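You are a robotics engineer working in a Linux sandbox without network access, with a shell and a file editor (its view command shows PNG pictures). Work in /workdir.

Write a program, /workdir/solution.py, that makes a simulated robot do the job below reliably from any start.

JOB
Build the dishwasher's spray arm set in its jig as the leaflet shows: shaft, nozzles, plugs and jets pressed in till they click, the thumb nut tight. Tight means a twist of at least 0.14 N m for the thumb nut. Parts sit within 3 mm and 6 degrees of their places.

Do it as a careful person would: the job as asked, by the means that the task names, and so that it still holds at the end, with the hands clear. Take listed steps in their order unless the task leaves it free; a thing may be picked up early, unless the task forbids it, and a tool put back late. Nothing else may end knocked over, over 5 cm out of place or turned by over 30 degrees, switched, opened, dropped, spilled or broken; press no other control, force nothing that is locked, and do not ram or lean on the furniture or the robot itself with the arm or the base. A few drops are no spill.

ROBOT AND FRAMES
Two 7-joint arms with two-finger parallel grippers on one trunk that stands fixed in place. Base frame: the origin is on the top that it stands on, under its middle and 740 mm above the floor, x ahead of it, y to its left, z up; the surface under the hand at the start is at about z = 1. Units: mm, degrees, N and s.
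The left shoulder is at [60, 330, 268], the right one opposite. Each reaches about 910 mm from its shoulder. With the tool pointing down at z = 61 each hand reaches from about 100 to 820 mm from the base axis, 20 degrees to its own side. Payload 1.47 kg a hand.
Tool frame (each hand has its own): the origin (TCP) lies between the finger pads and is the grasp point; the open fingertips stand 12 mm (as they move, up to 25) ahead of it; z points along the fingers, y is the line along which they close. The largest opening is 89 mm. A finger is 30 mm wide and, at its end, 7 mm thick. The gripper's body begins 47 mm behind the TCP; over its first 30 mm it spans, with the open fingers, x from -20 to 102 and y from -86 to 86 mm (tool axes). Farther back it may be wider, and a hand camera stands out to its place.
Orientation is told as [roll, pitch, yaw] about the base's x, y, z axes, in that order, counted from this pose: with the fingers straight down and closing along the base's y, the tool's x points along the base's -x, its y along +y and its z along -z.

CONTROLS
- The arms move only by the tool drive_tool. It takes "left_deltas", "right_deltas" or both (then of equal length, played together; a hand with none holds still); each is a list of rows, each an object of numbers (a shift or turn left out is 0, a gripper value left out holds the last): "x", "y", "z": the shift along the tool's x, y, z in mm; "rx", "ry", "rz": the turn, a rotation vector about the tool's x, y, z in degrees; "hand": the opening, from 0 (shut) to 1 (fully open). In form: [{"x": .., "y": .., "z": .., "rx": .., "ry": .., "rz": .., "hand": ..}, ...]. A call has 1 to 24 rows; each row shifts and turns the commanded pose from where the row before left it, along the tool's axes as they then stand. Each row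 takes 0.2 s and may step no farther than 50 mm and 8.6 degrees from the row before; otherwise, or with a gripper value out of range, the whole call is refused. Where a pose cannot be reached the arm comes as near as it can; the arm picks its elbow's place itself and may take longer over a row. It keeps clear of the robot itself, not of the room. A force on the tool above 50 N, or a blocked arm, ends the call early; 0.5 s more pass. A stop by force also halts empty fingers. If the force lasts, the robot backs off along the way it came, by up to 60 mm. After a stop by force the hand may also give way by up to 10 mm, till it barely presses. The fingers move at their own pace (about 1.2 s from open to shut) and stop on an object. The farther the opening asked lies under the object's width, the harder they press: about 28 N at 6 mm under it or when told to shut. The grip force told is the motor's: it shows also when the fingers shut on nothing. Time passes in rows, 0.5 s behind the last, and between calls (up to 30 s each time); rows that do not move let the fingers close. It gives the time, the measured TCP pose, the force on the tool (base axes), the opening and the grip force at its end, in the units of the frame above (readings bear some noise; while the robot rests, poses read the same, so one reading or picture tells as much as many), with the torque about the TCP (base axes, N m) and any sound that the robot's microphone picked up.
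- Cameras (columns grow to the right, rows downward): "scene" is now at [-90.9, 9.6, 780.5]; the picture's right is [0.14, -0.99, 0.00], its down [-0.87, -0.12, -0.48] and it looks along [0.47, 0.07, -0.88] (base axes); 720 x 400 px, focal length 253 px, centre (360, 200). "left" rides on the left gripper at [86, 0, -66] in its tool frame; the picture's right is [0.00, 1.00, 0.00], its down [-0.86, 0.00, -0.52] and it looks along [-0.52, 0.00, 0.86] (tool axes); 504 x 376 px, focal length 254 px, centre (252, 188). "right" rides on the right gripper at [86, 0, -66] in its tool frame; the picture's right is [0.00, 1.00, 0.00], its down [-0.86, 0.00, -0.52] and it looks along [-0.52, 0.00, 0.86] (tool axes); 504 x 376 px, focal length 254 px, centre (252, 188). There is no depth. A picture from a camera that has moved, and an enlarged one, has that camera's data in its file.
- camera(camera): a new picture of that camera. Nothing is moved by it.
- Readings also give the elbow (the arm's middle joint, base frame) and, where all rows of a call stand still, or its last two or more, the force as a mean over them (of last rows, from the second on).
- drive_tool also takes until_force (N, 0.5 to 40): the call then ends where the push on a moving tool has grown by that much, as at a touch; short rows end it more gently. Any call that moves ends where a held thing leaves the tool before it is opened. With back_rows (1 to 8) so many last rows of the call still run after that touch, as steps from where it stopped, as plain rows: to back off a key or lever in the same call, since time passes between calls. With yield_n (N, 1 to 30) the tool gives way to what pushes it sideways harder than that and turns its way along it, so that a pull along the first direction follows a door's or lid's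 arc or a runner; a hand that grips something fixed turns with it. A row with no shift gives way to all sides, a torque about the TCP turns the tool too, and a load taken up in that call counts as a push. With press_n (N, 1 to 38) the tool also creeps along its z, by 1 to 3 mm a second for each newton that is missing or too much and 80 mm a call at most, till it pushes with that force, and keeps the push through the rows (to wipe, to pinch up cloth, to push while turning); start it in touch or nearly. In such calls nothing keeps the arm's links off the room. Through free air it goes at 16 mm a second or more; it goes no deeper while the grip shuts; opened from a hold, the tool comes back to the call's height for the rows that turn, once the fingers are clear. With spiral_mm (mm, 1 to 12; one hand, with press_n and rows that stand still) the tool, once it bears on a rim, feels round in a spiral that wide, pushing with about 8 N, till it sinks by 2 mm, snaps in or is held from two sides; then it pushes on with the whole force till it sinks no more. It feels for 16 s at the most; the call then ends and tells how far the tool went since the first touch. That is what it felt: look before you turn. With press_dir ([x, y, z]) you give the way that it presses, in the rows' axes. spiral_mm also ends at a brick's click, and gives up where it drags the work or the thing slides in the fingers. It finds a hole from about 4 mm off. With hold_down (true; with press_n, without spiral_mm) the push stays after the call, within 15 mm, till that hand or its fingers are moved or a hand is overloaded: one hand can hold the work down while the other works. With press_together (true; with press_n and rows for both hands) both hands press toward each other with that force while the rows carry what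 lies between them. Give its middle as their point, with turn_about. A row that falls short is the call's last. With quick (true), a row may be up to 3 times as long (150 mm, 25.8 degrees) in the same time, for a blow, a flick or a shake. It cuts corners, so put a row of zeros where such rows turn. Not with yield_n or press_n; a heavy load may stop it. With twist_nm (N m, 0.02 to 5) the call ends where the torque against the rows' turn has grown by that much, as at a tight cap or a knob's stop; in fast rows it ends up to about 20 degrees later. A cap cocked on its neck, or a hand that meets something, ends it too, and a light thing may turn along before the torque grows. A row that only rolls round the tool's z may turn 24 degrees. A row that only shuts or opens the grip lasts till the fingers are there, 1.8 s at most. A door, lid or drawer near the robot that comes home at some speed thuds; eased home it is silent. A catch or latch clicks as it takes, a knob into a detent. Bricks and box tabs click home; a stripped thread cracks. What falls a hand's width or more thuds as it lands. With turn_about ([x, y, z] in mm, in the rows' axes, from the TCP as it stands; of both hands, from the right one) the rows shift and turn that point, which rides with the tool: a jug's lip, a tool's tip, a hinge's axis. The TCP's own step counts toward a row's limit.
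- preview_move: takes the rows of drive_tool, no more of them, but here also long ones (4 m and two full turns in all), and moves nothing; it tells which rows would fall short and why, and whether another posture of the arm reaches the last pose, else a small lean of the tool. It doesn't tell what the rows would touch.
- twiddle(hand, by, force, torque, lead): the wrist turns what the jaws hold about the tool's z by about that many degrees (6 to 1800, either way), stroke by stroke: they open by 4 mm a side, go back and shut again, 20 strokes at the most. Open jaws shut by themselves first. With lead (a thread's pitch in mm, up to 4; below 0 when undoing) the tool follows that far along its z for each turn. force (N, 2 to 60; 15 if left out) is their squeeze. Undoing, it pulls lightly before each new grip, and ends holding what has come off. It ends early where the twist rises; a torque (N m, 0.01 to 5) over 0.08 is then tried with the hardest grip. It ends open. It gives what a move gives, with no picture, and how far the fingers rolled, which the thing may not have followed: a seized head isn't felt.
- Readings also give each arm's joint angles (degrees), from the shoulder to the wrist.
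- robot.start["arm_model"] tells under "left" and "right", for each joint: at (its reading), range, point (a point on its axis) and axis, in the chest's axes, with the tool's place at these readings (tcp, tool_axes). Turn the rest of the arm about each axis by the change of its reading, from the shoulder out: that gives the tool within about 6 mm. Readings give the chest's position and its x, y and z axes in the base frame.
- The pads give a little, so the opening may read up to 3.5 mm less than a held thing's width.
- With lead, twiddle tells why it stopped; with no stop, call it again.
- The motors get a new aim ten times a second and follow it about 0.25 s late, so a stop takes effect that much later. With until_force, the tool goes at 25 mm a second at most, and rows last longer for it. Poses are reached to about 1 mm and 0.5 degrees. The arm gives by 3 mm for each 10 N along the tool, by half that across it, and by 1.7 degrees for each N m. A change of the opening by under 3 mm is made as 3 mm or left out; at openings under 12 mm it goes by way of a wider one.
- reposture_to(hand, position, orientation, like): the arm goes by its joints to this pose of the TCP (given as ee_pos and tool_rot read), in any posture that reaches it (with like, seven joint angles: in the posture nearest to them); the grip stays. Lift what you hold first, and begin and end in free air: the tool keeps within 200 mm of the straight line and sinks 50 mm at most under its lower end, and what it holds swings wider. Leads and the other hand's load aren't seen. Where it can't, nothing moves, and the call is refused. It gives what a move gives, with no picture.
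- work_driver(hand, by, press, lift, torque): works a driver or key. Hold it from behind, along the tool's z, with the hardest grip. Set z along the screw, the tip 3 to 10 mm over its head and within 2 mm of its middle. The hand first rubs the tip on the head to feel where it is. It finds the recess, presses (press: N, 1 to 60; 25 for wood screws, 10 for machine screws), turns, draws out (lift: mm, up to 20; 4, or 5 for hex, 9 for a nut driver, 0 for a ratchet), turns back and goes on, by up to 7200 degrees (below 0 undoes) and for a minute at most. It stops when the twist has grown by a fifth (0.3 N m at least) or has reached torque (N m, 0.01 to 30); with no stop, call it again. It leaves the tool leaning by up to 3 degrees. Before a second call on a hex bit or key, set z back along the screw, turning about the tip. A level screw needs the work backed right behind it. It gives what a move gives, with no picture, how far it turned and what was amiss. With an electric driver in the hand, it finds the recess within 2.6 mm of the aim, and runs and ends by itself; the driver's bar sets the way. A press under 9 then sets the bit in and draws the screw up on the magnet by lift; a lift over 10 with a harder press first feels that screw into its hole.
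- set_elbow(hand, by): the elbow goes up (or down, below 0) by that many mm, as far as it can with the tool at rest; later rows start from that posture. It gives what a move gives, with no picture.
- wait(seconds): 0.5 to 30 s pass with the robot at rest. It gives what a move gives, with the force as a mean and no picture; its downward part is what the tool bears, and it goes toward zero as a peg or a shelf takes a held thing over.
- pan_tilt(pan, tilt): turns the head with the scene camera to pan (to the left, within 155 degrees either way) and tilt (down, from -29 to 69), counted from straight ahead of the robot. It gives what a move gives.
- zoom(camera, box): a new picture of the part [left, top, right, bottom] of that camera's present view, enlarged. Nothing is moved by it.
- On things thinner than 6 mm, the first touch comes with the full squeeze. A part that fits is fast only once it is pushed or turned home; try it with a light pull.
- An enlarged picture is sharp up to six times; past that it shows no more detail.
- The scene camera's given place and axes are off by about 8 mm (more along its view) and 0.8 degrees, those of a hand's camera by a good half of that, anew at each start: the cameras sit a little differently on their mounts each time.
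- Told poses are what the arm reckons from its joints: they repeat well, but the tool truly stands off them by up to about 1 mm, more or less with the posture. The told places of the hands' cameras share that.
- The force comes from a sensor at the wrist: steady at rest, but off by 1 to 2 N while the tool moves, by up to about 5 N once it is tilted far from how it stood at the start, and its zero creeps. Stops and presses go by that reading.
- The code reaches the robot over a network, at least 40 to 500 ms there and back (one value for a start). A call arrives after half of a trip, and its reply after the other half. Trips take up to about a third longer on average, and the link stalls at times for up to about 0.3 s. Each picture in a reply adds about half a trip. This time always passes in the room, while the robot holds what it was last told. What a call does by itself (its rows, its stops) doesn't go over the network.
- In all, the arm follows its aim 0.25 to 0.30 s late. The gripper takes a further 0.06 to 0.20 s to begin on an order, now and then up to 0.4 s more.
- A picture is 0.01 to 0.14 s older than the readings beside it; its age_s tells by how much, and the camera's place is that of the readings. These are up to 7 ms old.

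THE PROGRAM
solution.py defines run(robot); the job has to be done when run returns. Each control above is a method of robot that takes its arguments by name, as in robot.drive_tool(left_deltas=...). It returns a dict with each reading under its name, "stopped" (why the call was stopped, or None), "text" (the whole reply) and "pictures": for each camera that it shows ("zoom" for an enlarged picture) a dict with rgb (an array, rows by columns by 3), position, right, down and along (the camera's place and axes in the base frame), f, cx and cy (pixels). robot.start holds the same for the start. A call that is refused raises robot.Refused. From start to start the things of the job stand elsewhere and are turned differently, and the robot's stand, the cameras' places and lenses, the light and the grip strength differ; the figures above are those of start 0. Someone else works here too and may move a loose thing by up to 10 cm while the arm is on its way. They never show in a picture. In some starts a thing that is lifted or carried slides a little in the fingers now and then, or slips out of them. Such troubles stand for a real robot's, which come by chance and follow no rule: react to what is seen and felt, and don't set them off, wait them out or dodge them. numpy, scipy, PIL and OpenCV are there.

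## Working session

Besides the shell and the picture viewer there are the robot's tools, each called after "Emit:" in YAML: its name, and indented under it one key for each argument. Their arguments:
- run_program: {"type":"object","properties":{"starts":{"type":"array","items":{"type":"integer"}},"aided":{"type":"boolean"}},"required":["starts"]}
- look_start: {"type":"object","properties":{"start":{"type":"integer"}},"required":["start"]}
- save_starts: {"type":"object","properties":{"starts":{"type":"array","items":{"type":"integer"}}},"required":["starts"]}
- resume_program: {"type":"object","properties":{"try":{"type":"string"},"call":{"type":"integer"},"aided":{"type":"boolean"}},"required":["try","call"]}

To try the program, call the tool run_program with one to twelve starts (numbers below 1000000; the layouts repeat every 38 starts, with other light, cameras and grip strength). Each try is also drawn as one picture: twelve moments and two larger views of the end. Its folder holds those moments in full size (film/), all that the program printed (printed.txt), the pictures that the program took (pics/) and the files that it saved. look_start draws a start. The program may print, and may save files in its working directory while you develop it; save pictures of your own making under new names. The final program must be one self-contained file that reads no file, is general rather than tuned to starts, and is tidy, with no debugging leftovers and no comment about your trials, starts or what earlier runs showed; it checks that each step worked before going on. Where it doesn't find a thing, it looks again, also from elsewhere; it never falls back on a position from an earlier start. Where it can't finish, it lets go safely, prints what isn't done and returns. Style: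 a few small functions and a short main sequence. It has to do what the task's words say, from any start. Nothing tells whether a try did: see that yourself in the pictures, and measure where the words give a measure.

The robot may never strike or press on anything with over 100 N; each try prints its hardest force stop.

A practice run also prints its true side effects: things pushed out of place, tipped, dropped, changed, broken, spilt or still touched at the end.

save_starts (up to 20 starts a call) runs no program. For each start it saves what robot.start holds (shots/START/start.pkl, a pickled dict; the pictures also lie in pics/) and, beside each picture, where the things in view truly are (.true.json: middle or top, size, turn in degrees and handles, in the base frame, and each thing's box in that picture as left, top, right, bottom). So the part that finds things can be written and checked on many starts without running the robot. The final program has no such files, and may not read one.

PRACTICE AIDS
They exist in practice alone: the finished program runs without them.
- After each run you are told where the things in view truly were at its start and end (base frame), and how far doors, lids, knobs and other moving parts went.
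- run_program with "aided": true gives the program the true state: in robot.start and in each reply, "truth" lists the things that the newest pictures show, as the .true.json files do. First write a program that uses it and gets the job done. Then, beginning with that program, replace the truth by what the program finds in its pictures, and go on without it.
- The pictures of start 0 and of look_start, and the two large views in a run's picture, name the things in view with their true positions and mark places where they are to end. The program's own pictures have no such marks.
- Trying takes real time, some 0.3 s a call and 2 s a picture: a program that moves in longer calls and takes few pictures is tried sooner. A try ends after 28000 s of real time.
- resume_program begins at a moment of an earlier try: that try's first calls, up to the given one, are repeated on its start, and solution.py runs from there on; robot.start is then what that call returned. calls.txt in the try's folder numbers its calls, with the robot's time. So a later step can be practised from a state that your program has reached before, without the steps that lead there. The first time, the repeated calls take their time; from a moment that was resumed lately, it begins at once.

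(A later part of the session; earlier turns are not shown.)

```bash
cd /workdir && wc -l src/*.py && cat src/a_geom.py src/b_arm.py src/c_motion.py
```

```text
  107 src/a_geom.py
  141 src/b_arm.py
  167 src/c_motion.py
  140 src/d_shapes.py
  266 src/e_vision.py
  241 src/f_bench.py
  182 src/g_job.py
  315 src/h_mount.py
 1559 total
"""Builds the dishwasher's spray arm set in its jig, in the order of the leaflet.

Lengths are in mm, poses are 4 x 4 matrices in the base frame, joint angles are in radians.
"""
import copy
import itertools
from dataclasses import dataclass

import cv2
import numpy as np
from scipy import ndimage
from scipy.spatial.transform import Rotation


class Failed(Exception):
    """A step did not work out."""


class Missing(Failed):
    """A part is nowhere to be seen."""


class NoWay(Failed):
    """An arm cannot get to where it should go."""


# ---------------------------------------------------------------- geometry

def frame(origin=(0, 0, 0), **turns):
    """A pose at `origin`, turned about its own axes by so many degrees, in the order given."""
    pose = np.eye(4)
    pose[:3, 3] = origin
    for axis, angle in turns.items():
        pose[:3, :3] = pose[:3, :3] @ cv2.Rodrigues(np.radians(angle) * np.eye(3)['xyz'.index(axis)])[0]
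    return pose


def nudge(six):
    """The pose made of a shift and a rotation vector in degrees."""
    pose = frame(six[:3])
    pose[:3, :3] = cv2.Rodrigues(np.radians(np.array(six[3:], float)))[0]
    return pose


def raised(pose, height):
    return frame((0, 0, height)) @ pose


def moved(pose, points):
    return np.asarray(points) @ pose[:3, :3].T + pose[:3, 3]


def heading(vector):
    return np.degrees(np.arctan2(vector[1], vector[0]))


def length(vectors):
    return np.linalg.norm(vectors, axis=-1)


def angle_between(a, b):
    return np.degrees(np.arctan2(length(np.cross(a[:3], b[:3])), np.dot(a[:3], b[:3])))


def tilt_of(pose):
    return angle_between(pose[:, 2], (0, 0, 1))


def difference(a, b):
    """How unlike two poses are: mm and degrees added up."""
    return length(a[:3, 3] - b[:3, 3]) + np.degrees(length(cv2.Rodrigues(a[:3, :3].T @ b[:3, :3])[0].ravel()))


inverse = np.linalg.inv


def block(pose, low, high, margin=0):
    """An obstacle: the box between two corners in the axes of `pose`, grown by a margin."""
    low, high = np.array(low, float), np.array(high, float)
    return inverse(pose @ frame((low + high) / 2)), (high - low) / 2, margin


def pillar(foot, radius, height):
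    """The blocks that make up an upright cylinder."""
    return [block(frame(foot, z=turn), (-radius, -0.42 * radius, 0), (radius, 0.42 * radius, height)) for turn in (0, 45, 90, 135)]


def distance_to(blocks, points):
    """Distance from each point to the nearest block, below zero inside one."""
    nearest = np.full(points.shape[:-1], np.inf)
    for to_local, half, margin in blocks:
        out = np.abs(moved(to_local, points)) - half
        nearest = np.minimum(nearest, length(np.maximum(out, 0)) + np.minimum(out.max(-1), 0) - margin)
    return nearest


def hidden(blocks, eye, points):
    """Which points lie in or behind a block, seen from the eye."""
    behind = np.zeros(np.shape(points)[:-1], bool)
    for to_local, half, margin in blocks:
        start = moved(to_local, eye)
        way = moved(to_local, points) - start + 1e-9
        a, b = (-half - margin - start) / way, (half + margin - start) / way
        behind |= np.maximum(np.minimum(a, b).max(-1), 0) < np.minimum(np.maximum(a, b).min(-1), 1)
    return behind


# ---------------------------------------------------------------- the arms

OPEN = 88.9
STRAIGHT_DOWN = frame(y=180)
PARKED = np.radians([0, -30, 0, 105, 0, 135, 0])


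def fingertip(width):
    """How far the fingertips stand ahead of the TCP at this opening."""
    return np.sqrt(55 ** 2 - (width / 2 - 9) ** 2) - 30


def finger_balls(width):
    """Balls (x, y, z, radius) in tool axes that fill the finger on the +y side."""
    rows = [(3.5, 3.5, 4, (-11.5, -4, 4, 11.5)), (6.5, 14, 7, (-9, 0, 9)), (8, 28, 10, (-8, 8)),
            (14, 45, 14, (-6, 6)), (22, 62, 20, (0,))]
    return np.array([(x, width / 2 + out, fingertip(width) - back, r) for out, back, r, xs in rows for x in xs])


def hand_balls(width):
    side = np.vstack([finger_balls(width), (0, 35 + 0.3 * width, -70, 25)])
    body = [(0, 0, -70, 23), (0, 0, -118, 56), (0, 0, -170, 46), (88, 0, -78, 30), (55, 0, -108, 30)]
    return np.vstack([side, side * (1, -1, 1, 1), body])


class Arm:
    """Kinematics and shape of one arm, with its last readings and what it carries."""

    def __init__(self, name, start):
        model = start['arm_model'][name]
        chest = frame(start['chest position'])
        chest[:3, :3] = np.transpose(start['chest axes'])
        tool = frame(model['tcp'])
        tool[:3, :3] = np.transpose(model['tool_axes'])
        self.name, self.model_tool, self.model_q = name, chest @ tool, np.radians(model['at'])
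        self.low, self.high = np.radians(model['range']).T
        self.points = moved(chest, model['point'])
        self.axes = np.array(model['axis']) @ chest[:3, :3].T
        self.axes /= length(self.axes)[:, None]
        self.base = self.points[0] * (1, 1, 0)
        self.held, self.hold, self.load = None, None, []
        self.camera_error = self.aim = np.eye(4)
        self.read(start)

    def read(self, reply):
        self.q = np.radians(reply[self.name + '_joint angles'])
        roll, pitch, yaw = reply[self.name + '_tool_rot']
        self.pose = frame(reply[self.name + '_ee_pos'], z=yaw, y=pitch, x=roll) @ STRAIGHT_DOWN
        self.width = reply[self.name + '_grip_width']
        self.force = np.array(reply[self.name + '_force'])
        self.note_aim(self.aim)

    def note_aim(self, pose):
        """Keeps the pose that the tool was told to take, from which the next rows count, unless it ended elsewhere."""
        self.aim = pose if difference(pose, self.pose) < 2 else self.pose

    def carry(self, part):
        """Notes the part, or None, as held: as it lay, but drawn to the middle and squared up by the pads."""
        self.held, self.load = part, []
        if part:
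            pad = frame((0, 0, fingertip(self.width) - 5))
            hold = inverse(self.pose @ pad) @ part.pose
            square = np.degrees(np.cross(hold[:3, 2], hold[:3, 2] * (1, 0, 1)))
            self.hold = pad @ nudge((0, 0, 0, *square)) @ hold
            self.hold[1, 3] = 0
            for low, high in part.kind.shape.bulk:
                grid = [np.linspace(a, b, int((b - a) / 40) + 2) for a, b in zip(low, high)]
                self.load += [(*moved(self.hold, point), 0) for point in itertools.product(*grid)]

    def links(self, q):
        """For each posture, how the base and the seven links have moved from the model's posture."""
        links = [np.tile(np.eye(4), (len(q), 1, 1))]
        for angle, axis, point in zip((q - self.model_q).T[..., None, None], self.axes, self.points):
            cross, step = np.cross(np.eye(3), axis), links[0].copy()
            step[:, :3, :3] += np.sin(angle) * cross + (1 - np.cos(angle)) * (cross @ cross)
            step[:, :3, 3] = point - step[:, :3, :3] @ point
            links.append(links[-1] @ step)
        return np.stack(links, 1)

    def tool(self, q):
        return self.links(q)[:, 7] @ self.model_tool

    def solve(self, goals, q, rounds=30):
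        """Postures near `q` that put the tool at the goals, and which of them get there."""
        for _ in range(rounds):
            links = self.links(q)
            tool = links[:, 7] @ self.model_tool
            axes = np.einsum('njab,jb->nja', links[:, :7, :3, :3], self.axes)
            points = np.einsum('njab,jb->nja', links[:, :7, :3, :3], self.points) + links[:, :7, :3, 3]
            turn = Rotation.from_matrix(goals[..., :3, :3] @ tool[:, :3, :3].transpose(0, 2, 1)).as_rotvec()
            error = np.hstack([(goals[..., :3, 3] - tool[:, :3, 3]) / 300, turn])
            jacobian = np.dstack([np.cross(axes, tool[:, None, :3, 3] - points) / 300, axes])
            normal = jacobian.transpose(0, 2, 1) @ jacobian + 1e-3 * np.eye(6)
            step = (jacobian @ np.linalg.solve(normal, error[..., None]))[..., 0]
            step /= np.maximum(1, np.abs(step).max(1, keepdims=True) / 0.4)
            q = np.clip(q + step, self.low + 0.07, self.high - 0.07)
        return q, length(error) < 1e-3

    def seeds(self, goal):
        """Starting guesses for `solve`: the present posture, elbow up or aside, wrist either way."""
        swing = heading(goal[:3, 3] - self.base) * np.sign(self.axes[0, 2])
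        guesses = [(swing, 0, 0, 80, 0, 80, 0), (swing, -10, 0, 50, 160, -50, 0), (swing, -10, 0, 50, -160, -50, 0)]
        for side in (-1, 1):
            guesses += [(swing + 35 * side, 10, -40 * side, 70, 0, 70, 0),
                        (swing + 30 * side, 0, 0, 60, 90 * side, 80, 0), (swing + 30 * side, 0, 0, 60, -90 * side, 80, 0)]
        return np.vstack([self.q, np.radians(guesses)])

    def may_take(self, q):
        """Which postures are open to the arm now: with a load, the wrist stays bent the same way."""
        return (q[:, 5] * self.q[5] > 0) | (self.held is None)

    def balls(self, q, width):
        """Balls that fill the arm in each posture: centres, radii and their rank from base to hand."""
        shoulder, _, upper, elbow, wrist = self.points[:5]
        bend = wrist + self.axes[4] * ((elbow - wrist) @ self.axes[4])
        inward = self.axes * np.sign(self.axes[0, 2])
        rows = [(0, 0, *self.base[:2], z, 76) for z in range(70, 220, 35)]
        rows += [(2, 1, *shoulder + u * (upper - shoulder) + side * inward[1], r) for u, side, r in
                 ((0, 0, 62), (0, 90, 52), (0.33, 90, 55), (0.38, 0, 60), (0.66, 0, 52), (0.9, 0, 58))]
        rows += [(3, 2, *elbow + side * inward[3], 55) for side in (-60, 0, 55)]
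        rows += [(4, 3, *bend + u * (wrist - bend) + side * inward[3], r) for u, side, r in
                 ((0.1, -60, 52), (0.15, 0, 55), (0.36, 0, 50), (0.55, 0, 46), (0.77, 0, 52))]
        rows += [(5, 4, *wrist + side * inward[5], r) for side, r in ((0, 50), (-50, 42))]
        rows += [(6, 5, *moved(self.model_tool, (0, 0, z)), 48) for z in (-250, -210)]
        rows += [(7, 6, *moved(self.model_tool, b[:3]), b[3]) for b in [*hand_balls(width), *self.load]]
        rows = np.array(rows)
        links = self.links(q)[:, rows[:, 0].astype(int), :3]
        return np.einsum('nmab,mb->nma', links[..., :3], rows[:, 2:5]) + links[..., 3], rows[:, 5], rows[:, 1]

    def clearance(self, q, width, blocks, other, other_q, with_load=False):
        """For each posture, the least gap to the blocks, to the arm itself and to the other arm."""
        centres, radii, rank = self.balls(q, width)
        gaps = (distance_to(blocks, centres) - radii - 9 * (rank < 5))[:, (rank > 0) & ((radii > 0) | with_load)].min(1)
        a, b = np.nonzero(rank[:, None] - rank >= 3)
        radii = radii + (11 + 0.3 * radii) * (radii < 24)
        own = length(centres[:, a] - centres[:, b]) - radii[a] - radii[b] - 8 * (rank[b] > 0)
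        others, other_radii, other_rank = other.balls(other_q[None], other.width)
        between = length(centres[:, :, None] - others[0]) - radii[:, None] - other_radii - 27 * (other_rank > 0)
        return np.minimum.reduce([gaps, own.min(1), between.min((1, 2))])


# ---------------------------------------------------------------- moving

@dataclass
class Option:
    """One way to do a step: the tool poses it passes in turn, and what they need."""
    poses: list
    cost: float = 0
    arm: Arm = None
    q: np.ndarray = None


class Mover:
    """Plans and makes the moves of both arms among the obstacles that `blocks()` lists."""

    def __init__(self, robot):
        self.robot = robot
        self.arms = [Arm(name, robot.start) for name in ('left', 'right')]
        self.random = np.random.default_rng(0)
        self.setbacks = 0

    def blocks(self):
        raise NotImplementedError

    def other(self, arm):
        return self.arms[arm is self.arms[0]]

    def call(self, control, **arguments):
        reply = getattr(self.robot, control)(**arguments)
        for arm in self.arms:
            arm.read(reply)
        return reply

    def rank(self, options, width, arms=None, blocks=None, other_q=PARKED):
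        """The options that an arm can follow without touching anything, each with its posture, best first."""
        blocks, ranked = blocks or self.blocks(), []
        for arm in (arms or self.arms) if options else ():
            seeds = [arm.seeds(option.poses[0]) for option in options]
            index = np.repeat(np.arange(len(options)), len(seeds[0]))
            q, first, gap, strain = np.vstack(seeds), None, np.full(len(index), np.inf), np.zeros(len(index))
            for goals in np.array([option.poses for option in options]).transpose(1, 0, 2, 3):
                if not len(index):
                    break
                before = q
                q, good = arm.solve(goals[index], q, 30 if first is None else 8)
                if first is None:
                    first, good = q, good & arm.may_take(q)
                else:
                    good &= np.abs(q - before).max(1) < 0.9
                gap[good] = np.minimum(gap[good], arm.clearance(q[good], width, blocks, self.other(arm), other_q))
                spare = np.minimum(q - arm.low, arm.high - q).min(1)
                strain = np.maximum(strain, 4 * np.maximum(0, 0.35 - spare) + 4 * np.maximum(0, 0.3 - np.abs(q[:, 5])))
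                good &= gap > 0
                index, q, first, gap, strain = index[good], q[good], first[good], gap[good], strain[good]
            whim = 1.5 * self.setbacks * self.random.random(len(options))
            for i, q, gap, strain in zip(index, first, gap, strain):
                odd = 0.6 * abs(q[2]) + 0.4 * abs(q[4]) + whim[i]
                cost = options[i].cost + 0.4 * np.abs(q - arm.q).max() + odd + strain + 0.25 * max(0, 10 - gap)
                ranked.append(Option(options[i].poses, cost, arm, q))
        return sorted(ranked, key=lambda option: option.cost)

    def route(self, arm, goal):
        """Postures by which the arm gets to the goal posture, or None."""
        other = self.other(arm)
        blocks = self.blocks() + [block(np.eye(4), (-2000, -2000, -100), (2000, 2000, 25))]

        def gaps(q):
            return arm.clearance(q, arm.width, blocks, other, other.q, with_load=True)

        def free(a, b):
            steps = int(np.abs(b - a).max() / 0.04) + 3
            gap = gaps(np.linspace(a, b, steps))
            from_end = np.minimum(gap[0] + np.arange(steps), gap[-1] + np.arange(steps)[::-1])
            return np.all(gap >= np.minimum(15, from_end - 3))

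        def lifted(q):
            tool = arm.tool(q[None])[0]
            for height in (240, 190, 150):
                up, good = arm.solve(raised(tool, max(0, height - tool[2, 3])), q[None], 10)
                if good[0] and gaps(up)[0] > 10 and free(q, up[0]):
                    return up[0]
            return q

        if free(arm.q, goal):
            return [goal]
        a, b = lifted(arm.q), lifted(goal)
        spread = self.random.normal(size=(240, 7)) * np.linspace(0.1, 0.9, 240)[:, None]
        vias = (a + b) / 2 + self.random.random((240, 1)) * (PARKED - (a + b) / 2) + spread
        vias = np.clip(vias, arm.low + 0.1, arm.high - 0.1)
        vias = sorted(vias[(gaps(vias) > 25) & arm.may_take(vias)], key=lambda via: length(via - a) + length(via - b))
        for way in [[a], [b], [a, b]] + [[a, via, b] for via in vias]:
            way = [arm.q, *way, goal]
            if all(free(p, q) for p, q in zip(way, way[1:])):
                for i in range(len(way) - 2, 0, -1):
                    if free(way[i - 1], way[i + 1]):
                        del way[i]
                return way[1:]
        return None

    def swing(self, arm, q):
        """One straight move in the joints, split where the tool would stray far from a straight line."""
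        path = arm.tool(np.linspace(arm.q, q, 9))
        places = path[:, :3, 3]
        sag = min(places[0, 2], places[-1, 2]) - places[:, 2].min()
        if sag > 35 or length(places - np.linspace(places[0], places[-1], 9)).max() > 160:
            self.swing(arm, (arm.q + q) / 2)
            self.swing(arm, q)
        elif np.abs(q - arm.q).max() > 0.003:
            angles = Rotation.from_matrix((path[-1] @ STRAIGHT_DOWN)[:3, :3]).as_euler('xyz', degrees=True)
            try:
                reply = self.call('reposture_to', hand=arm.name, position=places[-1].tolist(),
                                  orientation=angles.tolist(), like=np.degrees(q).tolist())
            except self.robot.Refused as refusal:
                raise NoWay(f'a move was refused: {refusal}') from None
            arm.note_aim(path[-1])
            if reply['stopped']:
                raise Failed(f'a move was stopped: {reply["stopped"]}')

    def travel(self, arm, q):
        way = self.route(arm, q)
        if way is None:
            raise NoWay(f'the {arm.name} arm has no free way')
        for posture in way:
            self.swing(arm, posture)

    def park(self, arm):
        if np.abs(arm.q - PARKED).max() > 0.1:
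            self.travel(arm, PARKED)

    def begin(self, ranked, width=None):
        """Takes an arm to the first pose of the best option that it can get to."""
        reason, tried = 'no arm reaches there', []
        for option in ranked:
            if len(tried) < 10 and all(np.abs(option.q - q).max() > 0.4 for q in tried):
                try:
                    self.park(self.other(option.arm))
                    if width is not None:
                        self.grip(option.arm, width)
                    self.travel(option.arm, option.q)
                    return option
                except NoWay as failure:
                    reason = failure
                    tried.append(option.q)
        raise NoWay(reason)

    def drive(self, arm, goal, step=30, **feel):
        """A straight move of the tool, in rows of `step` mm; tells whether it was stopped."""
        start, arm.aim = arm.aim, goal
        turn = Rotation.from_matrix(start[:3, :3].T @ goal[:3, :3]).as_rotvec(degrees=True)
        shift = (goal - start)[:3, 3]
        count = min(24, int(max(length(shift) / step, length(turn) / 8)) + 1)
        rows = []
        for i in range(count):
            local = shift / count @ (start @ nudge((0, 0, 0, *turn * i / count)))[:3, :3]
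            rows.append(dict(zip(('x', 'y', 'z', 'rx', 'ry', 'rz'), map(float, (*local, *turn / count)))))
        stopped = self.play(arm, rows, **feel)['stopped']
        if stopped:
            arm.note_aim(frame(shift * ((arm.pose - goal)[:3, 3] @ shift) / (shift @ shift + 1e-9)) @ goal)
        return bool(stopped)

    def grip(self, arm, width):
        if abs(arm.width - width) > 1.5:
            self.play(arm, [{'hand': float(width / OPEN)}])

    def play(self, arm, rows, **feel):
        return self.call('drive_tool', **{arm.name + '_deltas': rows}, **feel)
```

```bash
cd /workdir && cat src/d_shapes.py src/e_vision.py
```

```text
# ---------------------------------------------------------------- shapes

def line_edges(corners, spacing):
    """Points along a line of corners, each with its direction."""
    rows = []
    for a, b in itertools.pairwise(np.array(corners, float)):
        count = max(1, round(length(b - a) / spacing))
        rows += [(*a + (b - a) * (i + 0.5) / count, *(b - a) / length(b - a)) for i in range(count)]
    return np.array(rows)


def circle_edges(radius, z, x=0, y=0, spacing=1.5):
    angles = np.linspace(0, 2 * np.pi, round(2 * np.pi * radius / spacing), endpoint=False)
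    return np.array([(x + radius * c, y + radius * s, z, -s, c, 0) for c, s in zip(np.cos(angles), np.sin(angles))])


def rectangle_edges(x, y, z, spacing):
    return line_edges([(x, y, z), (-x, y, z), (-x, -y, z), (x, -y, z), (x, y, z)], spacing)


class Shape:
    """The edges by which a thing is known in a picture.

    `side` and `bore` are the (radius, height) corners of a turned part; `boxes` hide what is behind them;
    `bulk` lists the boxes that the arms keep out of.
    """

    def __init__(self, edges=(), side=(), bore=(), boxes=(), middle=None, bulk=()):
        self.side, self.bore = np.reshape(side, (-1, 2)), np.reshape(bore, (-1, 2))
        self.edges = np.vstack([*edges, *(circle_edges(*corner) for corner in (*side, *bore))])
        self.boxes = [block(np.eye(4), *corners) for corners in boxes]
        self.height = self.edges[:, 2].max()
        self.middle = (0, 0, (self.edges[:, 2].min() + self.height) / 2 if middle is None else middle)
        self.extent = 60 if len(side) else 300
        self.bulk = [*boxes, *bulk]
        if len(side):
            radius = self.side[:, 0].max()
            self.bulk.append(((-radius, -radius, 0), (radius, radius, self.height)))

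    def underside(self, tilt):
        """How far its lowest point is above its origin when it is tilted about its y axis."""
        return (self.edges[:, :3] @ frame(y=tilt)[2, :3]).min(initial=0)

    def inside(self, points):
        inside = distance_to(self.boxes, points) < -0.1
        if len(self.side):
            radius, z = length(points[..., :2]), points[..., 2]
            outer = np.interp(z, self.side[:, 1], self.side[:, 0], 0, 0)
            inner = np.interp(z, self.bore[:, 1], self.bore[:, 0], -1, -1) if len(self.bore) else -1
            inside |= (inner + 0.05 < radius) & (radius < outer - 0.05)
        return inside

    def seen_from(self, eye):
        """The edges and outlines in view from a point in the thing's own axes."""
        edges = [self.edges]
        for (r0, z0), (r1, z1) in itertools.pairwise(self.side):
            if z1 - z0 > 1.5:
                cosine = (r0 + (r1 - r0) * (eye[2] - z0) / (z1 - z0)) / (length(eye[:2]) + 1e-6)
                for angle in np.arctan2(eye[1], eye[0]) + np.arccos(cosine) * np.array((1, -1)) if abs(cosine) < 1 else ():
                    c, s = np.cos(angle), np.sin(angle)
                    edges.append(line_edges([(r0 * c, r0 * s, z0), (r1 * c, r1 * s, z1)], 1 + self.height / 80))
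        edges = np.vstack(edges)
        rays = (eye - edges[:, :3]) / length(eye - edges[:, :3])[:, None]
        steps = np.linspace(0.7, np.sqrt(1.5 * self.height), 24)[:, None, None] ** 2
        return edges[~self.inside(edges[:, :3] + steps * rays).any(0)]


def finger_shape(width):
    """The borders of both pads against the background, in tool axes."""
    tip, edges = fingertip(width), []
    for y in (-width / 2 - 0.75, width / 2 + 0.75):
        edges += [line_edges([(-15, y, tip - 34), (-15, y, tip - 5)], 1), line_edges([(-10, y, tip), (10, y, tip)], 1)]
    return Shape(edges)


def bar_shape(border, holes, height):
    """A flat thing along its y axis, known by its top: a quarter of its border and its holes (x, y, radius)."""
    mirrors = list(itertools.product((1, -1), repeat=2))
    edges = [line_edges([(a * x, b * y, height) for x, y in border], 4) for a, b in mirrors]
    edges += [circle_edges(r, height, x, y, 2) for x, y, r in {(a * x, b * y, r) for x, y, r in holes for a, b in mirrors}]
    across, along = np.transpose(border)
    ends = np.linspace(0, along[-1], 4)
    return Shape(edges, bulk=[((-x, -y, 0), (x, y, height)) for x, y in zip(np.interp(ends, along, across), ends[1:])])


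def jig_shape():
    edges = [rectangle_edges(38, 220, 14, 6), rectangle_edges(24, 24, 26, 2), rectangle_edges(15.5, 15.5, 26, 2)]
    edges += [circle_edges(5, 14.5, x, y, 2) for x in (-28, 28) for y in (-100, 100)]
    return Shape(edges, boxes=JIG_BOXES, middle=14)


def shaft_shape():
    edges = [rectangle_edges(14.6, 14.6, 0, 1.5), rectangle_edges(14.3, 14.3, 20, 1.5)]
    edges += [line_edges([(x, y, 0), (x, y, 20)], 1.5) for x in (-14.6, 14.6) for y in (-14.6, 14.6)]
    return Shape(edges, [(6, 20), (6, 106), (4, 108), (4, 121.5), (3, 123)],
                 boxes=[((-14.6, -14.6, 0), (14.6, 14.6, 20))], middle=15)


@dataclass(eq=False)
class Kind:
    """A kind of thing: it is `width` wide between the fingers, whose tips go down to `grip` over its foot."""
    name: str
    shape: Shape
    width: float = 0
    grip: float = 0
    colour: str = 'steel'
    rests: tuple = (0,)
    count: int = 1

    @property
    def symmetry(self):
        """The least turn about its axis that makes no difference."""
        return 180 if not len(self.shape.side) else 90 if self.shape.boxes else 1


JIG_BOXES = [((-40, -222, 0), (40, 222, 14)), ((-24, -24, 14), (24, 24, 26)),
             ((-24, 168, 14), (24, 180, 63)), ((-24, -180, 14), (24, -168, 63)),
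             ((-17.5, 204, 14), (17.5, 216, 107)), ((-17.5, -216, 14), (17.5, -204, 107))]
JIG = Kind('jig', jig_shape())
LEAFLET = Kind('leaflet', Shape([line_edges([(0, -210, 120), (0, -210, 0), (0, 210, 0), (0, 210, 120)], 6)],
                                middle=0, bulk=[((-3, -214, 0), (200, 214, 302))]))
NOZZLE_HOLDER = Kind('nozzle holder', bar_shape([(45, 0), (45, 85), (40, 90), (0, 90)], [(22.5, 22.5, 5), (22.5, 67.5, 5)], 16))
JET_HOLDER = Kind('jet holder', bar_shape([(20, 0), (20, 85), (15, 90), (0, 90)], [(0, 22.5, 4), (0, 67.5, 4)], 16))
WASH_ARM = Kind('wash arm', bar_shape([(25, 0), (25, 22), (14.7, 183), (9, 190), (0, 190)],
                                      [(0, 0, 6.5), (0, 45, 5), (0, 85, 5), (0, 125, 5), (0, 167, 7)], 20), 50, 12)
RINSE_ARM = Kind('rinse arm', bar_shape([(14.5, 0), (14.5, 20), (8.5, 214), (5, 220), (0, 220)],
                                        [(0, 0, 6.5), (0, 75, 4), (0, 165, 4)], 16), 29, 4)
SHAFT = Kind('shaft', shaft_shape(), 12, 80, 'steel', (0, 96))
RING = Kind('seal ring', Shape((), [(14.1, 0.4), (14.1, 7.6)], [(6.4, 1), (6.4, 7), (7.4, 8)]), 28, 2.5, 'red', (0, 90))
BUSH = Kind('bush', Shape((), [(11.9, 0.4), (11.9, 9.6)], [(6.4, 1), (6.4, 9), (7.4, 10)]), 24, 3, 'white', (0, 90), 2)
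SLEEVE = Kind('sleeve', Shape((), [(10.7, 0.2), (10.7, 23.8)], [(6.4, 1), (6.4, 23), (7.4, 24)]), 22, 9, 'black', (0, 90))
NUT = Kind('thumb nut', Shape((), [(10.5, 0), (10.5, 5), (14.7, 5), (14.7, 15.8), (13.8, 17.2)], [(4.2, 0), (4.2, 17.2)]), 30, 6, 'steel', (0, 90, 180))
PLUG = Kind('plug', Shape((), [(5.2, 0), (6.7, 1.6), (6.7, 7.8), (10.25, 7.8), (10.25, 19.7), (8.45, 22)]), 20.7, 13, 'black', (0, 60, 90, 180), 2)
NOZZLE = Kind('nozzle', Shape((), [(3.2, 0), (4.7, 1.6), (4.7, 8), (8, 8), (8, 18.7), (5.6, 22)], [(3.25, 22)]), 16, 12, 'blue', (0, 65, 90, 129, 180), 6)
JET = Kind('jet', Shape((), [(2.2, 0), (3.7, 1.6), (3.7, 8), (7, 8), (7, 17.3), (4.6, 21)], [(1.9, 21)]), 14, 11.5, 'brass', (0, 65, 90, 129, 180), 4)
LONG_THINGS = (WASH_ARM, RINSE_ARM, NOZZLE_HOLDER, JET_HOLDER)
STEMMED = (PLUG, NOZZLE, JET)
SMALL_PARTS = (SHAFT, RING, BUSH, SLEEVE, NUT, *STEMMED)


# ---------------------------------------------------------------- seeing

MOUNT = frame((86.4, 0, -66.4), z=90, x=-31.1)
WIDE = np.array([504, 376])


def sample(image, pixels):
    if not pixels.size:
        return np.zeros(pixels.shape[:-1] + image.shape[2:])
    flat = pixels.reshape(-1, pixels.shape[-2], 2).astype(np.float32)
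    return cv2.remap(image, flat, None, cv2.INTER_LINEAR).reshape(pixels.shape[:-1] + image.shape[2:])


class Picture:
    """A hand camera's picture with the camera's pose."""

    def __init__(self, arm, data):
        told = frame(data['position'])
        told[:3, :3] = np.transpose([data['right'], data['down'], data['along']])
        told[:3, 3] += (arm.pose - told @ inverse(MOUNT))[:3, 3]
        self.tool, self.pose = told @ inverse(MOUNT), told @ arm.camera_error
        self.eye, self.to_camera = self.pose[:3, 3], inverse(self.pose)
        self.f, self.centre = data['f'], np.array([data['cx'], data['cy']]) - 0.5
        self.rgb = np.asarray(data['rgb'], np.float32)
        self.clear, self.screens = np.ones(self.rgb.shape[:2], np.float32), []
        balls = finger_balls(arm.width)
        for side, (a, b) in itertools.product((-1, 1), ((0, 9), (7, 12))):
            corners = balls[a:b, None, :3] + balls[a:b, None, 3:] * list(itertools.product((-1, 1), repeat=3))
            self.cover(self.clear, moved(self.tool, corners.reshape(-1, 3) * (1, side, 1)))
        self.slopes, self.grain = slopes(self.rgb, 1.0 if self.f > 400 else 0.6)

    def project(self, points):
        local = moved(self.to_camera, points)
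        return local[..., :2] / np.maximum(local[..., 2:], 5) * self.f + self.centre

    def scale(self, points):
        """Pixels to a millimetre at these points."""
        return self.f / np.maximum(moved(self.to_camera, points)[..., 2], 5)

    def ground(self, pixels, z):
        """The points at height z that the pixels show."""
        flat = (pixels - self.centre) / self.f
        rays = flat @ self.pose[:3, :2].T + self.pose[:3, 2]
        return self.eye + rays * (z - self.eye[2]) / np.minimum(rays[..., 2:], -1e-3)

    def cover(self, mask, points):
        cv2.fillConvexPoly(mask, cv2.convexHull(self.project(points).round().astype(np.int32)), 0)

    def masked(self, blocks, z):
        """The same picture, less those places at height z that the blocks hide."""
        other = copy.copy(self)
        pixels = np.mgrid[1.5:WIDE[0]:4, 1.5:WIDE[1]:4].T
        behind = hidden(blocks, self.eye, self.ground(pixels, z)).astype(np.float32)
        other.clear = self.clear * (cv2.resize(behind, WIDE) < 0.5)
        return other

    def behind(self, blocks):
        """The same picture, in which no edge is sought that the blocks hide."""
        other = copy.copy(self)
        other.screens = blocks
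        return other

    def unmasked(self):
        """The same picture, with the fingers left in."""
        other = copy.copy(self)
        other.clear = np.ones_like(self.clear)
        return other

    def outline(self, shape, pose):
        """A posed shape's edges in view: their own points, their pixels and the normals there."""
        edges = shape.seen_from(moved(inverse(pose), self.eye))
        edges = edges[~hidden(self.screens, self.eye, moved(pose, edges[:, :3]))]
        pixels = self.project(moved(pose, edges[:, :3]))
        along = self.project(moved(pose, edges[:, :3] + 0.1 * edges[:, 3:])) - pixels
        keep = np.unique((pixels / self.scale(moved(pose, shape.middle))).round(), axis=0, return_index=True)[1]
        return edges[keep, :3], pixels[keep], (along[:, ::-1] * (1, -1) / (length(along)[:, None] + 1e-9))[keep]

    def edges_near(self, shape, pose, reach):
        """For each point of the outline in the clear, the likeliest edge within `reach` mm and its strength."""
        points, pixels, normals = self.outline(shape, pose)
        keep = sample(self.clear, pixels) > 0.99
        if not keep.any():
            return points[keep], pixels[keep], normals[keep], np.zeros(0)
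        points, pixels, normals = points[keep], pixels[keep], normals[keep]
        stride = np.maximum(reach * self.scale(moved(pose, points)), 2.5)[:, None] * normals / 15
        steps = np.arange(-15, 16)[:, None]
        slope = sample(self.slopes, pixels + steps[..., None] * stride)
        across = (slope[..., :2] * doubled(normals)).sum(-1)
        strength, power = across / (slope[..., 2] + self.grain), np.sqrt(np.abs(across + slope[..., 2]))
        peak = (power > np.roll(power, 1, 0)) & (power >= np.roll(power, -1, 0)) & (np.abs(steps) < 15)
        merit = peak * np.maximum(strength, 0) * power ** 0.3 * np.exp(-(steps / 14) ** 2)
        found = pixels + steps[merit.argmax(0)] * stride
        low, top, high = np.sqrt(sample(self.slopes, found + np.array([-1, 0, 1])[:, None, None] * normals)[..., 2])
        found += np.clip((high - low) / np.maximum(2 * (2 * top - low - high), 1e-6), -0.5, 0.5)[:, None] * normals
        return points, found, normals, (strength * (merit > 0))[merit.argmax(0), np.arange(len(points))]


def doubled(normals):
    """Directions with their angle doubled, so that opposite ones are alike."""
    return np.stack([normals[:, 0] ** 2 - normals[:, 1] ** 2, 2 * normals[:, 0] * normals[:, 1]], -1)


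def slopes(rgb, blur):
    """Per pixel the gradient's doubled direction and its power, and the power that mere grain has."""
    smooth = cv2.GaussianBlur(rgb, (0, 0), blur)
    light = 32 * (cv2.GaussianBlur(rgb, (0, 0), 6 * blur) + 30)
    x, y = cv2.Scharr(smooth, -1, 1, 0) / light, cv2.Scharr(smooth, -1, 0, 1) / light
    xx, yy, xy = (x * x).sum(2), (y * y).sum(2), (x * y).sum(2)
    return np.dstack([xx - yy, 2 * xy, xx + yy]), 6 * np.percentile(xx + yy, 40) + 5e-5


def fit(shape, pose, pictures, slack, reach, axes=None):
    """Fits a shape to the edges in the pictures; gives its pose and the share of its outline that was found.

    `slack` tells how freely it may shift along and turn about `axes`: unless given, the base's at its middle.
    """
    axes = frame(moved(pose, shape.middle)) if axes is None else axes
    local, change = inverse(axes) @ pose, np.zeros(6)

    def posed(change):
        return axes @ nudge(change * slack) @ local

    def misses(change):
        pose = posed(change)
        return np.concatenate([((picture.project(moved(pose, points)) - pixels) * normals).sum(1)
                               for picture, (points, pixels, normals, _) in zip(pictures, found)])

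    for span in np.geomspace(reach, 0.5, 3 + int(reach) // 2):
        found = [picture.edges_near(shape, posed(change), span) for picture in pictures]
        strength = np.concatenate([each[3] for each in found])
        if len(strength) < 15:
            return pose, 0
        scale = np.concatenate([picture.scale(moved(pose, each[0])) for picture, each in zip(pictures, found)])
        jacobian = np.transpose([(misses(change + 0.01 * unit) - misses(change)) / 0.01 for unit in np.eye(6)])
        for tolerance in (span, span / 2, span / 3, span / 3):
            miss = misses(change)
            weighted = jacobian.T * strength / (1 + (miss / np.maximum(tolerance * scale, 0.5)) ** 2) / 4
            change -= np.linalg.solve(weighted @ jacobian + np.eye(6), weighted @ miss + change)
    return posed(change), np.mean(strength * np.exp(-(misses(change) / np.maximum(0.55 * scale, 1)) ** 2))


def match(picture, guesses, span):
    """Slides each guess (shape, pose, ...) by up to `span` mm over the table to where its edges agree best.

    Gives (agreement, shape, pose, ...) for each, best first.
    """
    centre = np.median([moved(pose, shape.middle) for shape, pose, *_ in guesses], 0)
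    cell, templates = max(0.6, 1 / picture.scale(centre), span / 250), []
    for shape, pose, *_ in guesses:
        _, pixels, normals = picture.outline(shape, pose)
        spots = picture.ground(pixels, centre[2])[:, :2]
        along = picture.ground(pixels + normals[:, ::-1] * (0.1, -0.1), centre[2])[:, :2] - spots
        cells = ((spots - centre[:2]) / cell).round().astype(int)
        keep = length(cells) * cell < shape.extent
        templates.append((cells[keep], -doubled(along / (length(along)[:, None] + 1e-9))[keep]))
    half, slide = max(np.abs(cells).max(initial=1) for cells, _ in templates), int(span / cell)
    steps = cell * np.arange(-half - slide, half + slide + 1)
    pixels = picture.project(centre + np.stack(np.meshgrid(steps, steps, 0), -1)[:, :, 0])
    rgb = cv2.GaussianBlur(picture.rgb, (0, 0), 0.4 * cell * picture.scale(centre))
    slope, grain = slopes(sample(rgb, pixels), 0.7)
    clear = cv2.erode(sample(picture.clear, pixels), np.ones((5, 5)))
    field, results = slope[..., :2] * (clear / (slope[..., 2] + 3 * grain))[..., None], []
    for (shape, pose, *rest), (cells, directions) in zip(guesses, templates):
        template = np.zeros((2 * half + 1, 2 * half + 1, 2), np.float32)
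        np.add.at(template, tuple(cells.T[::-1] + half), directions / (len(cells) + 30))
        _, agreement, _, (x, y) = cv2.minMaxLoc(cv2.matchTemplate(field, template, cv2.TM_CCORR))
        results.append((agreement, shape, frame(((x - slide) * cell, (y - slide) * cell, 0)) @ pose, *rest))
    return sorted(results, key=lambda result: -result[0])


def calibrate(arm, shots):
    """Finds how the camera really sits on the hand, from the open fingers in several of its pictures."""
    arm.camera_error = np.eye(4)
    picture = Picture(arm, dict(shots[0], rgb=np.mean([shot['rgb'] for shot in shots], 0))).unmasked()
    pads, axes = finger_shape(arm.width), picture.tool @ frame((0, 0, fingertip(arm.width)))
    axes[:3, :3] = picture.pose[:3, :3]
    guesses = [(pads, frame(axes[:3, 2] * depth) @ picture.tool) for depth in range(-20, 21, 2)]
    fits = [fit(pads, guess[2], [picture], (9, 9, 9, 0, 0, 1.5), 2, axes) for guess in match(picture, guesses, 25)[:6]]
    seen, support = max(fits, key=lambda result: result[1])
    arm.camera_error = picture.to_camera @ picture.tool @ inverse(seen) @ picture.pose
    return support


def coloured(rgb, colour):
    """Which pixels may be of this colour, in any light."""
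    r, g, b = np.moveaxis(rgb, -1, 0) + 6
    return {'steel': r < 1.5 * b,
            'blue': (b > 1.35 * r) & (b > 1.15 * g),
            'brass': (r > 1.5 * b) & (g > 1.3 * b) & (r > 0.95 * g),
            'red': (r > 1.5 * g) & (r > 1.5 * b) & (g < 1.3 * b),
            'black': (r + g + b < 330) & (np.ptp(rgb, axis=-1) < 10 + 0.12 * g) & (g < 0.54 * (r + b) + 2),
            'white': (r + g + b > 200) & (np.ptp(rgb, axis=-1) < 0.3 * g)}[colour]


def has_colour(picture, kind, pose):
    """Whether enough of a posed part has the colour of its kind."""
    pixels = picture.outline(kind.shape, pose)[1]
    pixels = 0.8 * pixels + 0.2 * pixels.mean(0)
    return np.mean(coloured(sample(picture.rgb, pixels), kind.colour) * sample(picture.clear, pixels)) > 0.28


def rest_pose(kind, foot, turn, tilt):
    """The pose of a part that rests, turned and tilted like this, with its middle over a point."""
    pose = frame(foot, z=turn, y=tilt)
    pose[:2, 3] -= (pose[:3, :3] @ kind.shape.middle)[:2]
    return raised(pose, -kind.shape.underside(tilt))


def resting(kind, foot):
    """The poses in which a part can come to rest over a point; on a thing with holes it may lean in one."""
    for tilt in (*kind.rests, 30) if kind in STEMMED and foot[2] > 15 else kind.rests:
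        turns = range(0, 360, 12) if tilt % 180 else [0]
        for turn in range(0, 360 if tilt else 90, 5) if kind is SHAFT else turns:
            yield rest_pose(kind, foot, turn, tilt)


def identify(pictures, foot, kinds, span=14):
    """The part that the last close picture shows within `span` mm of a point: its support, kind and pose.

    Earlier pictures of it help to tell which way it lies.
    """
    *earlier, picture = pictures
    near = picture.project(foot + (0, 0, 10) + np.mgrid[-span:span, -span:span, :1].T[0])
    results = [(0, 0, None, None)]
    for kind in kinds:
        if np.sum(coloured(sample(picture.rgb, near), kind.colour) * sample(picture.clear, near)) < 30:
            continue
        guesses = match(picture, [(kind.shape, pose) for pose in resting(kind, foot)], span)
        tried = []
        for agreement, shape, pose in guesses:
            tried.append(round(pose[2, 2], 2))
            if (agreement > max(0.12, 0.6 * guesses[0][0]) and (len(tried) < 5 or tried.count(tried[-1]) == 1)
                    and has_colour(picture, kind, pose)):
                pose, support = fit(shape, pose, [picture], (3, 3, 0, 1, 1, 8), 1.5)
                support *= 1 if kind in STEMMED else 0.82 if abs(pose[2, 2]) > 0.9 else 0.68
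                total = support + sum(fit(shape, pose, [other], (1, 1, 0, 0, 0, 2), 2.5)[1] for other in earlier)
                results.append((total, support, kind, pose))
    return max(results, key=lambda result: result[0])[1:]


def seek(picture, shape, poses, span, least=0.62):
    """Finds a long thing within `span` mm of one of the poses; gives its pose, or None if it is not in plain view."""
    results = [(least, None)]
    for agreement, _, guess in match(picture, [(shape, pose) for pose in poses], span)[:3]:
        pose, _ = fit(shape, guess, [picture], (5, 5, 0, 0, 0, 3), 4)
        if sample(picture.clear, picture.outline(shape, pose)[1]).mean() > 0.6:
            _, support = fit(shape, pose, [picture], (3, 3, 2, 1, 1, 1), 3)
            results.append((max(support, (support + agreement) / 2), pose))
    return max(results, key=lambda result: result[0])[1]


def blobs(picture):
    """Points over the table where something small has edges on all sides, the plainest first."""
    field = picture.slopes[..., :2] / (picture.slopes[..., 2:] + 2 * picture.grain)
    pixels, sides = np.mgrid[:WIDE[0], :WIDE[1]].T, []
    scale = picture.scale(picture.ground(pixels, 12))[..., None]
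    for angle in np.radians(range(0, 360, 30)):
        way = np.array([np.cos(angle), np.sin(angle)])
        edge = cv2.GaussianBlur(np.maximum(field @ doubled(way[None])[0], 0) ** 2, (0, 0), 1.4)
        sides.append(np.max([sample(edge, pixels + radius * scale * way) for radius in range(5, 20, 2)], 0))
    closed = cv2.GaussianBlur(np.sort(sides, 0)[:5].mean(0), (0, 0), 2) * picture.clear
    rows, columns = np.nonzero((closed == ndimage.maximum_filter(closed, 13)) & (closed > 0.06))
    order = np.argsort(-closed[rows, columns])
    return picture.ground(np.transpose([columns, rows])[order], 12)
```

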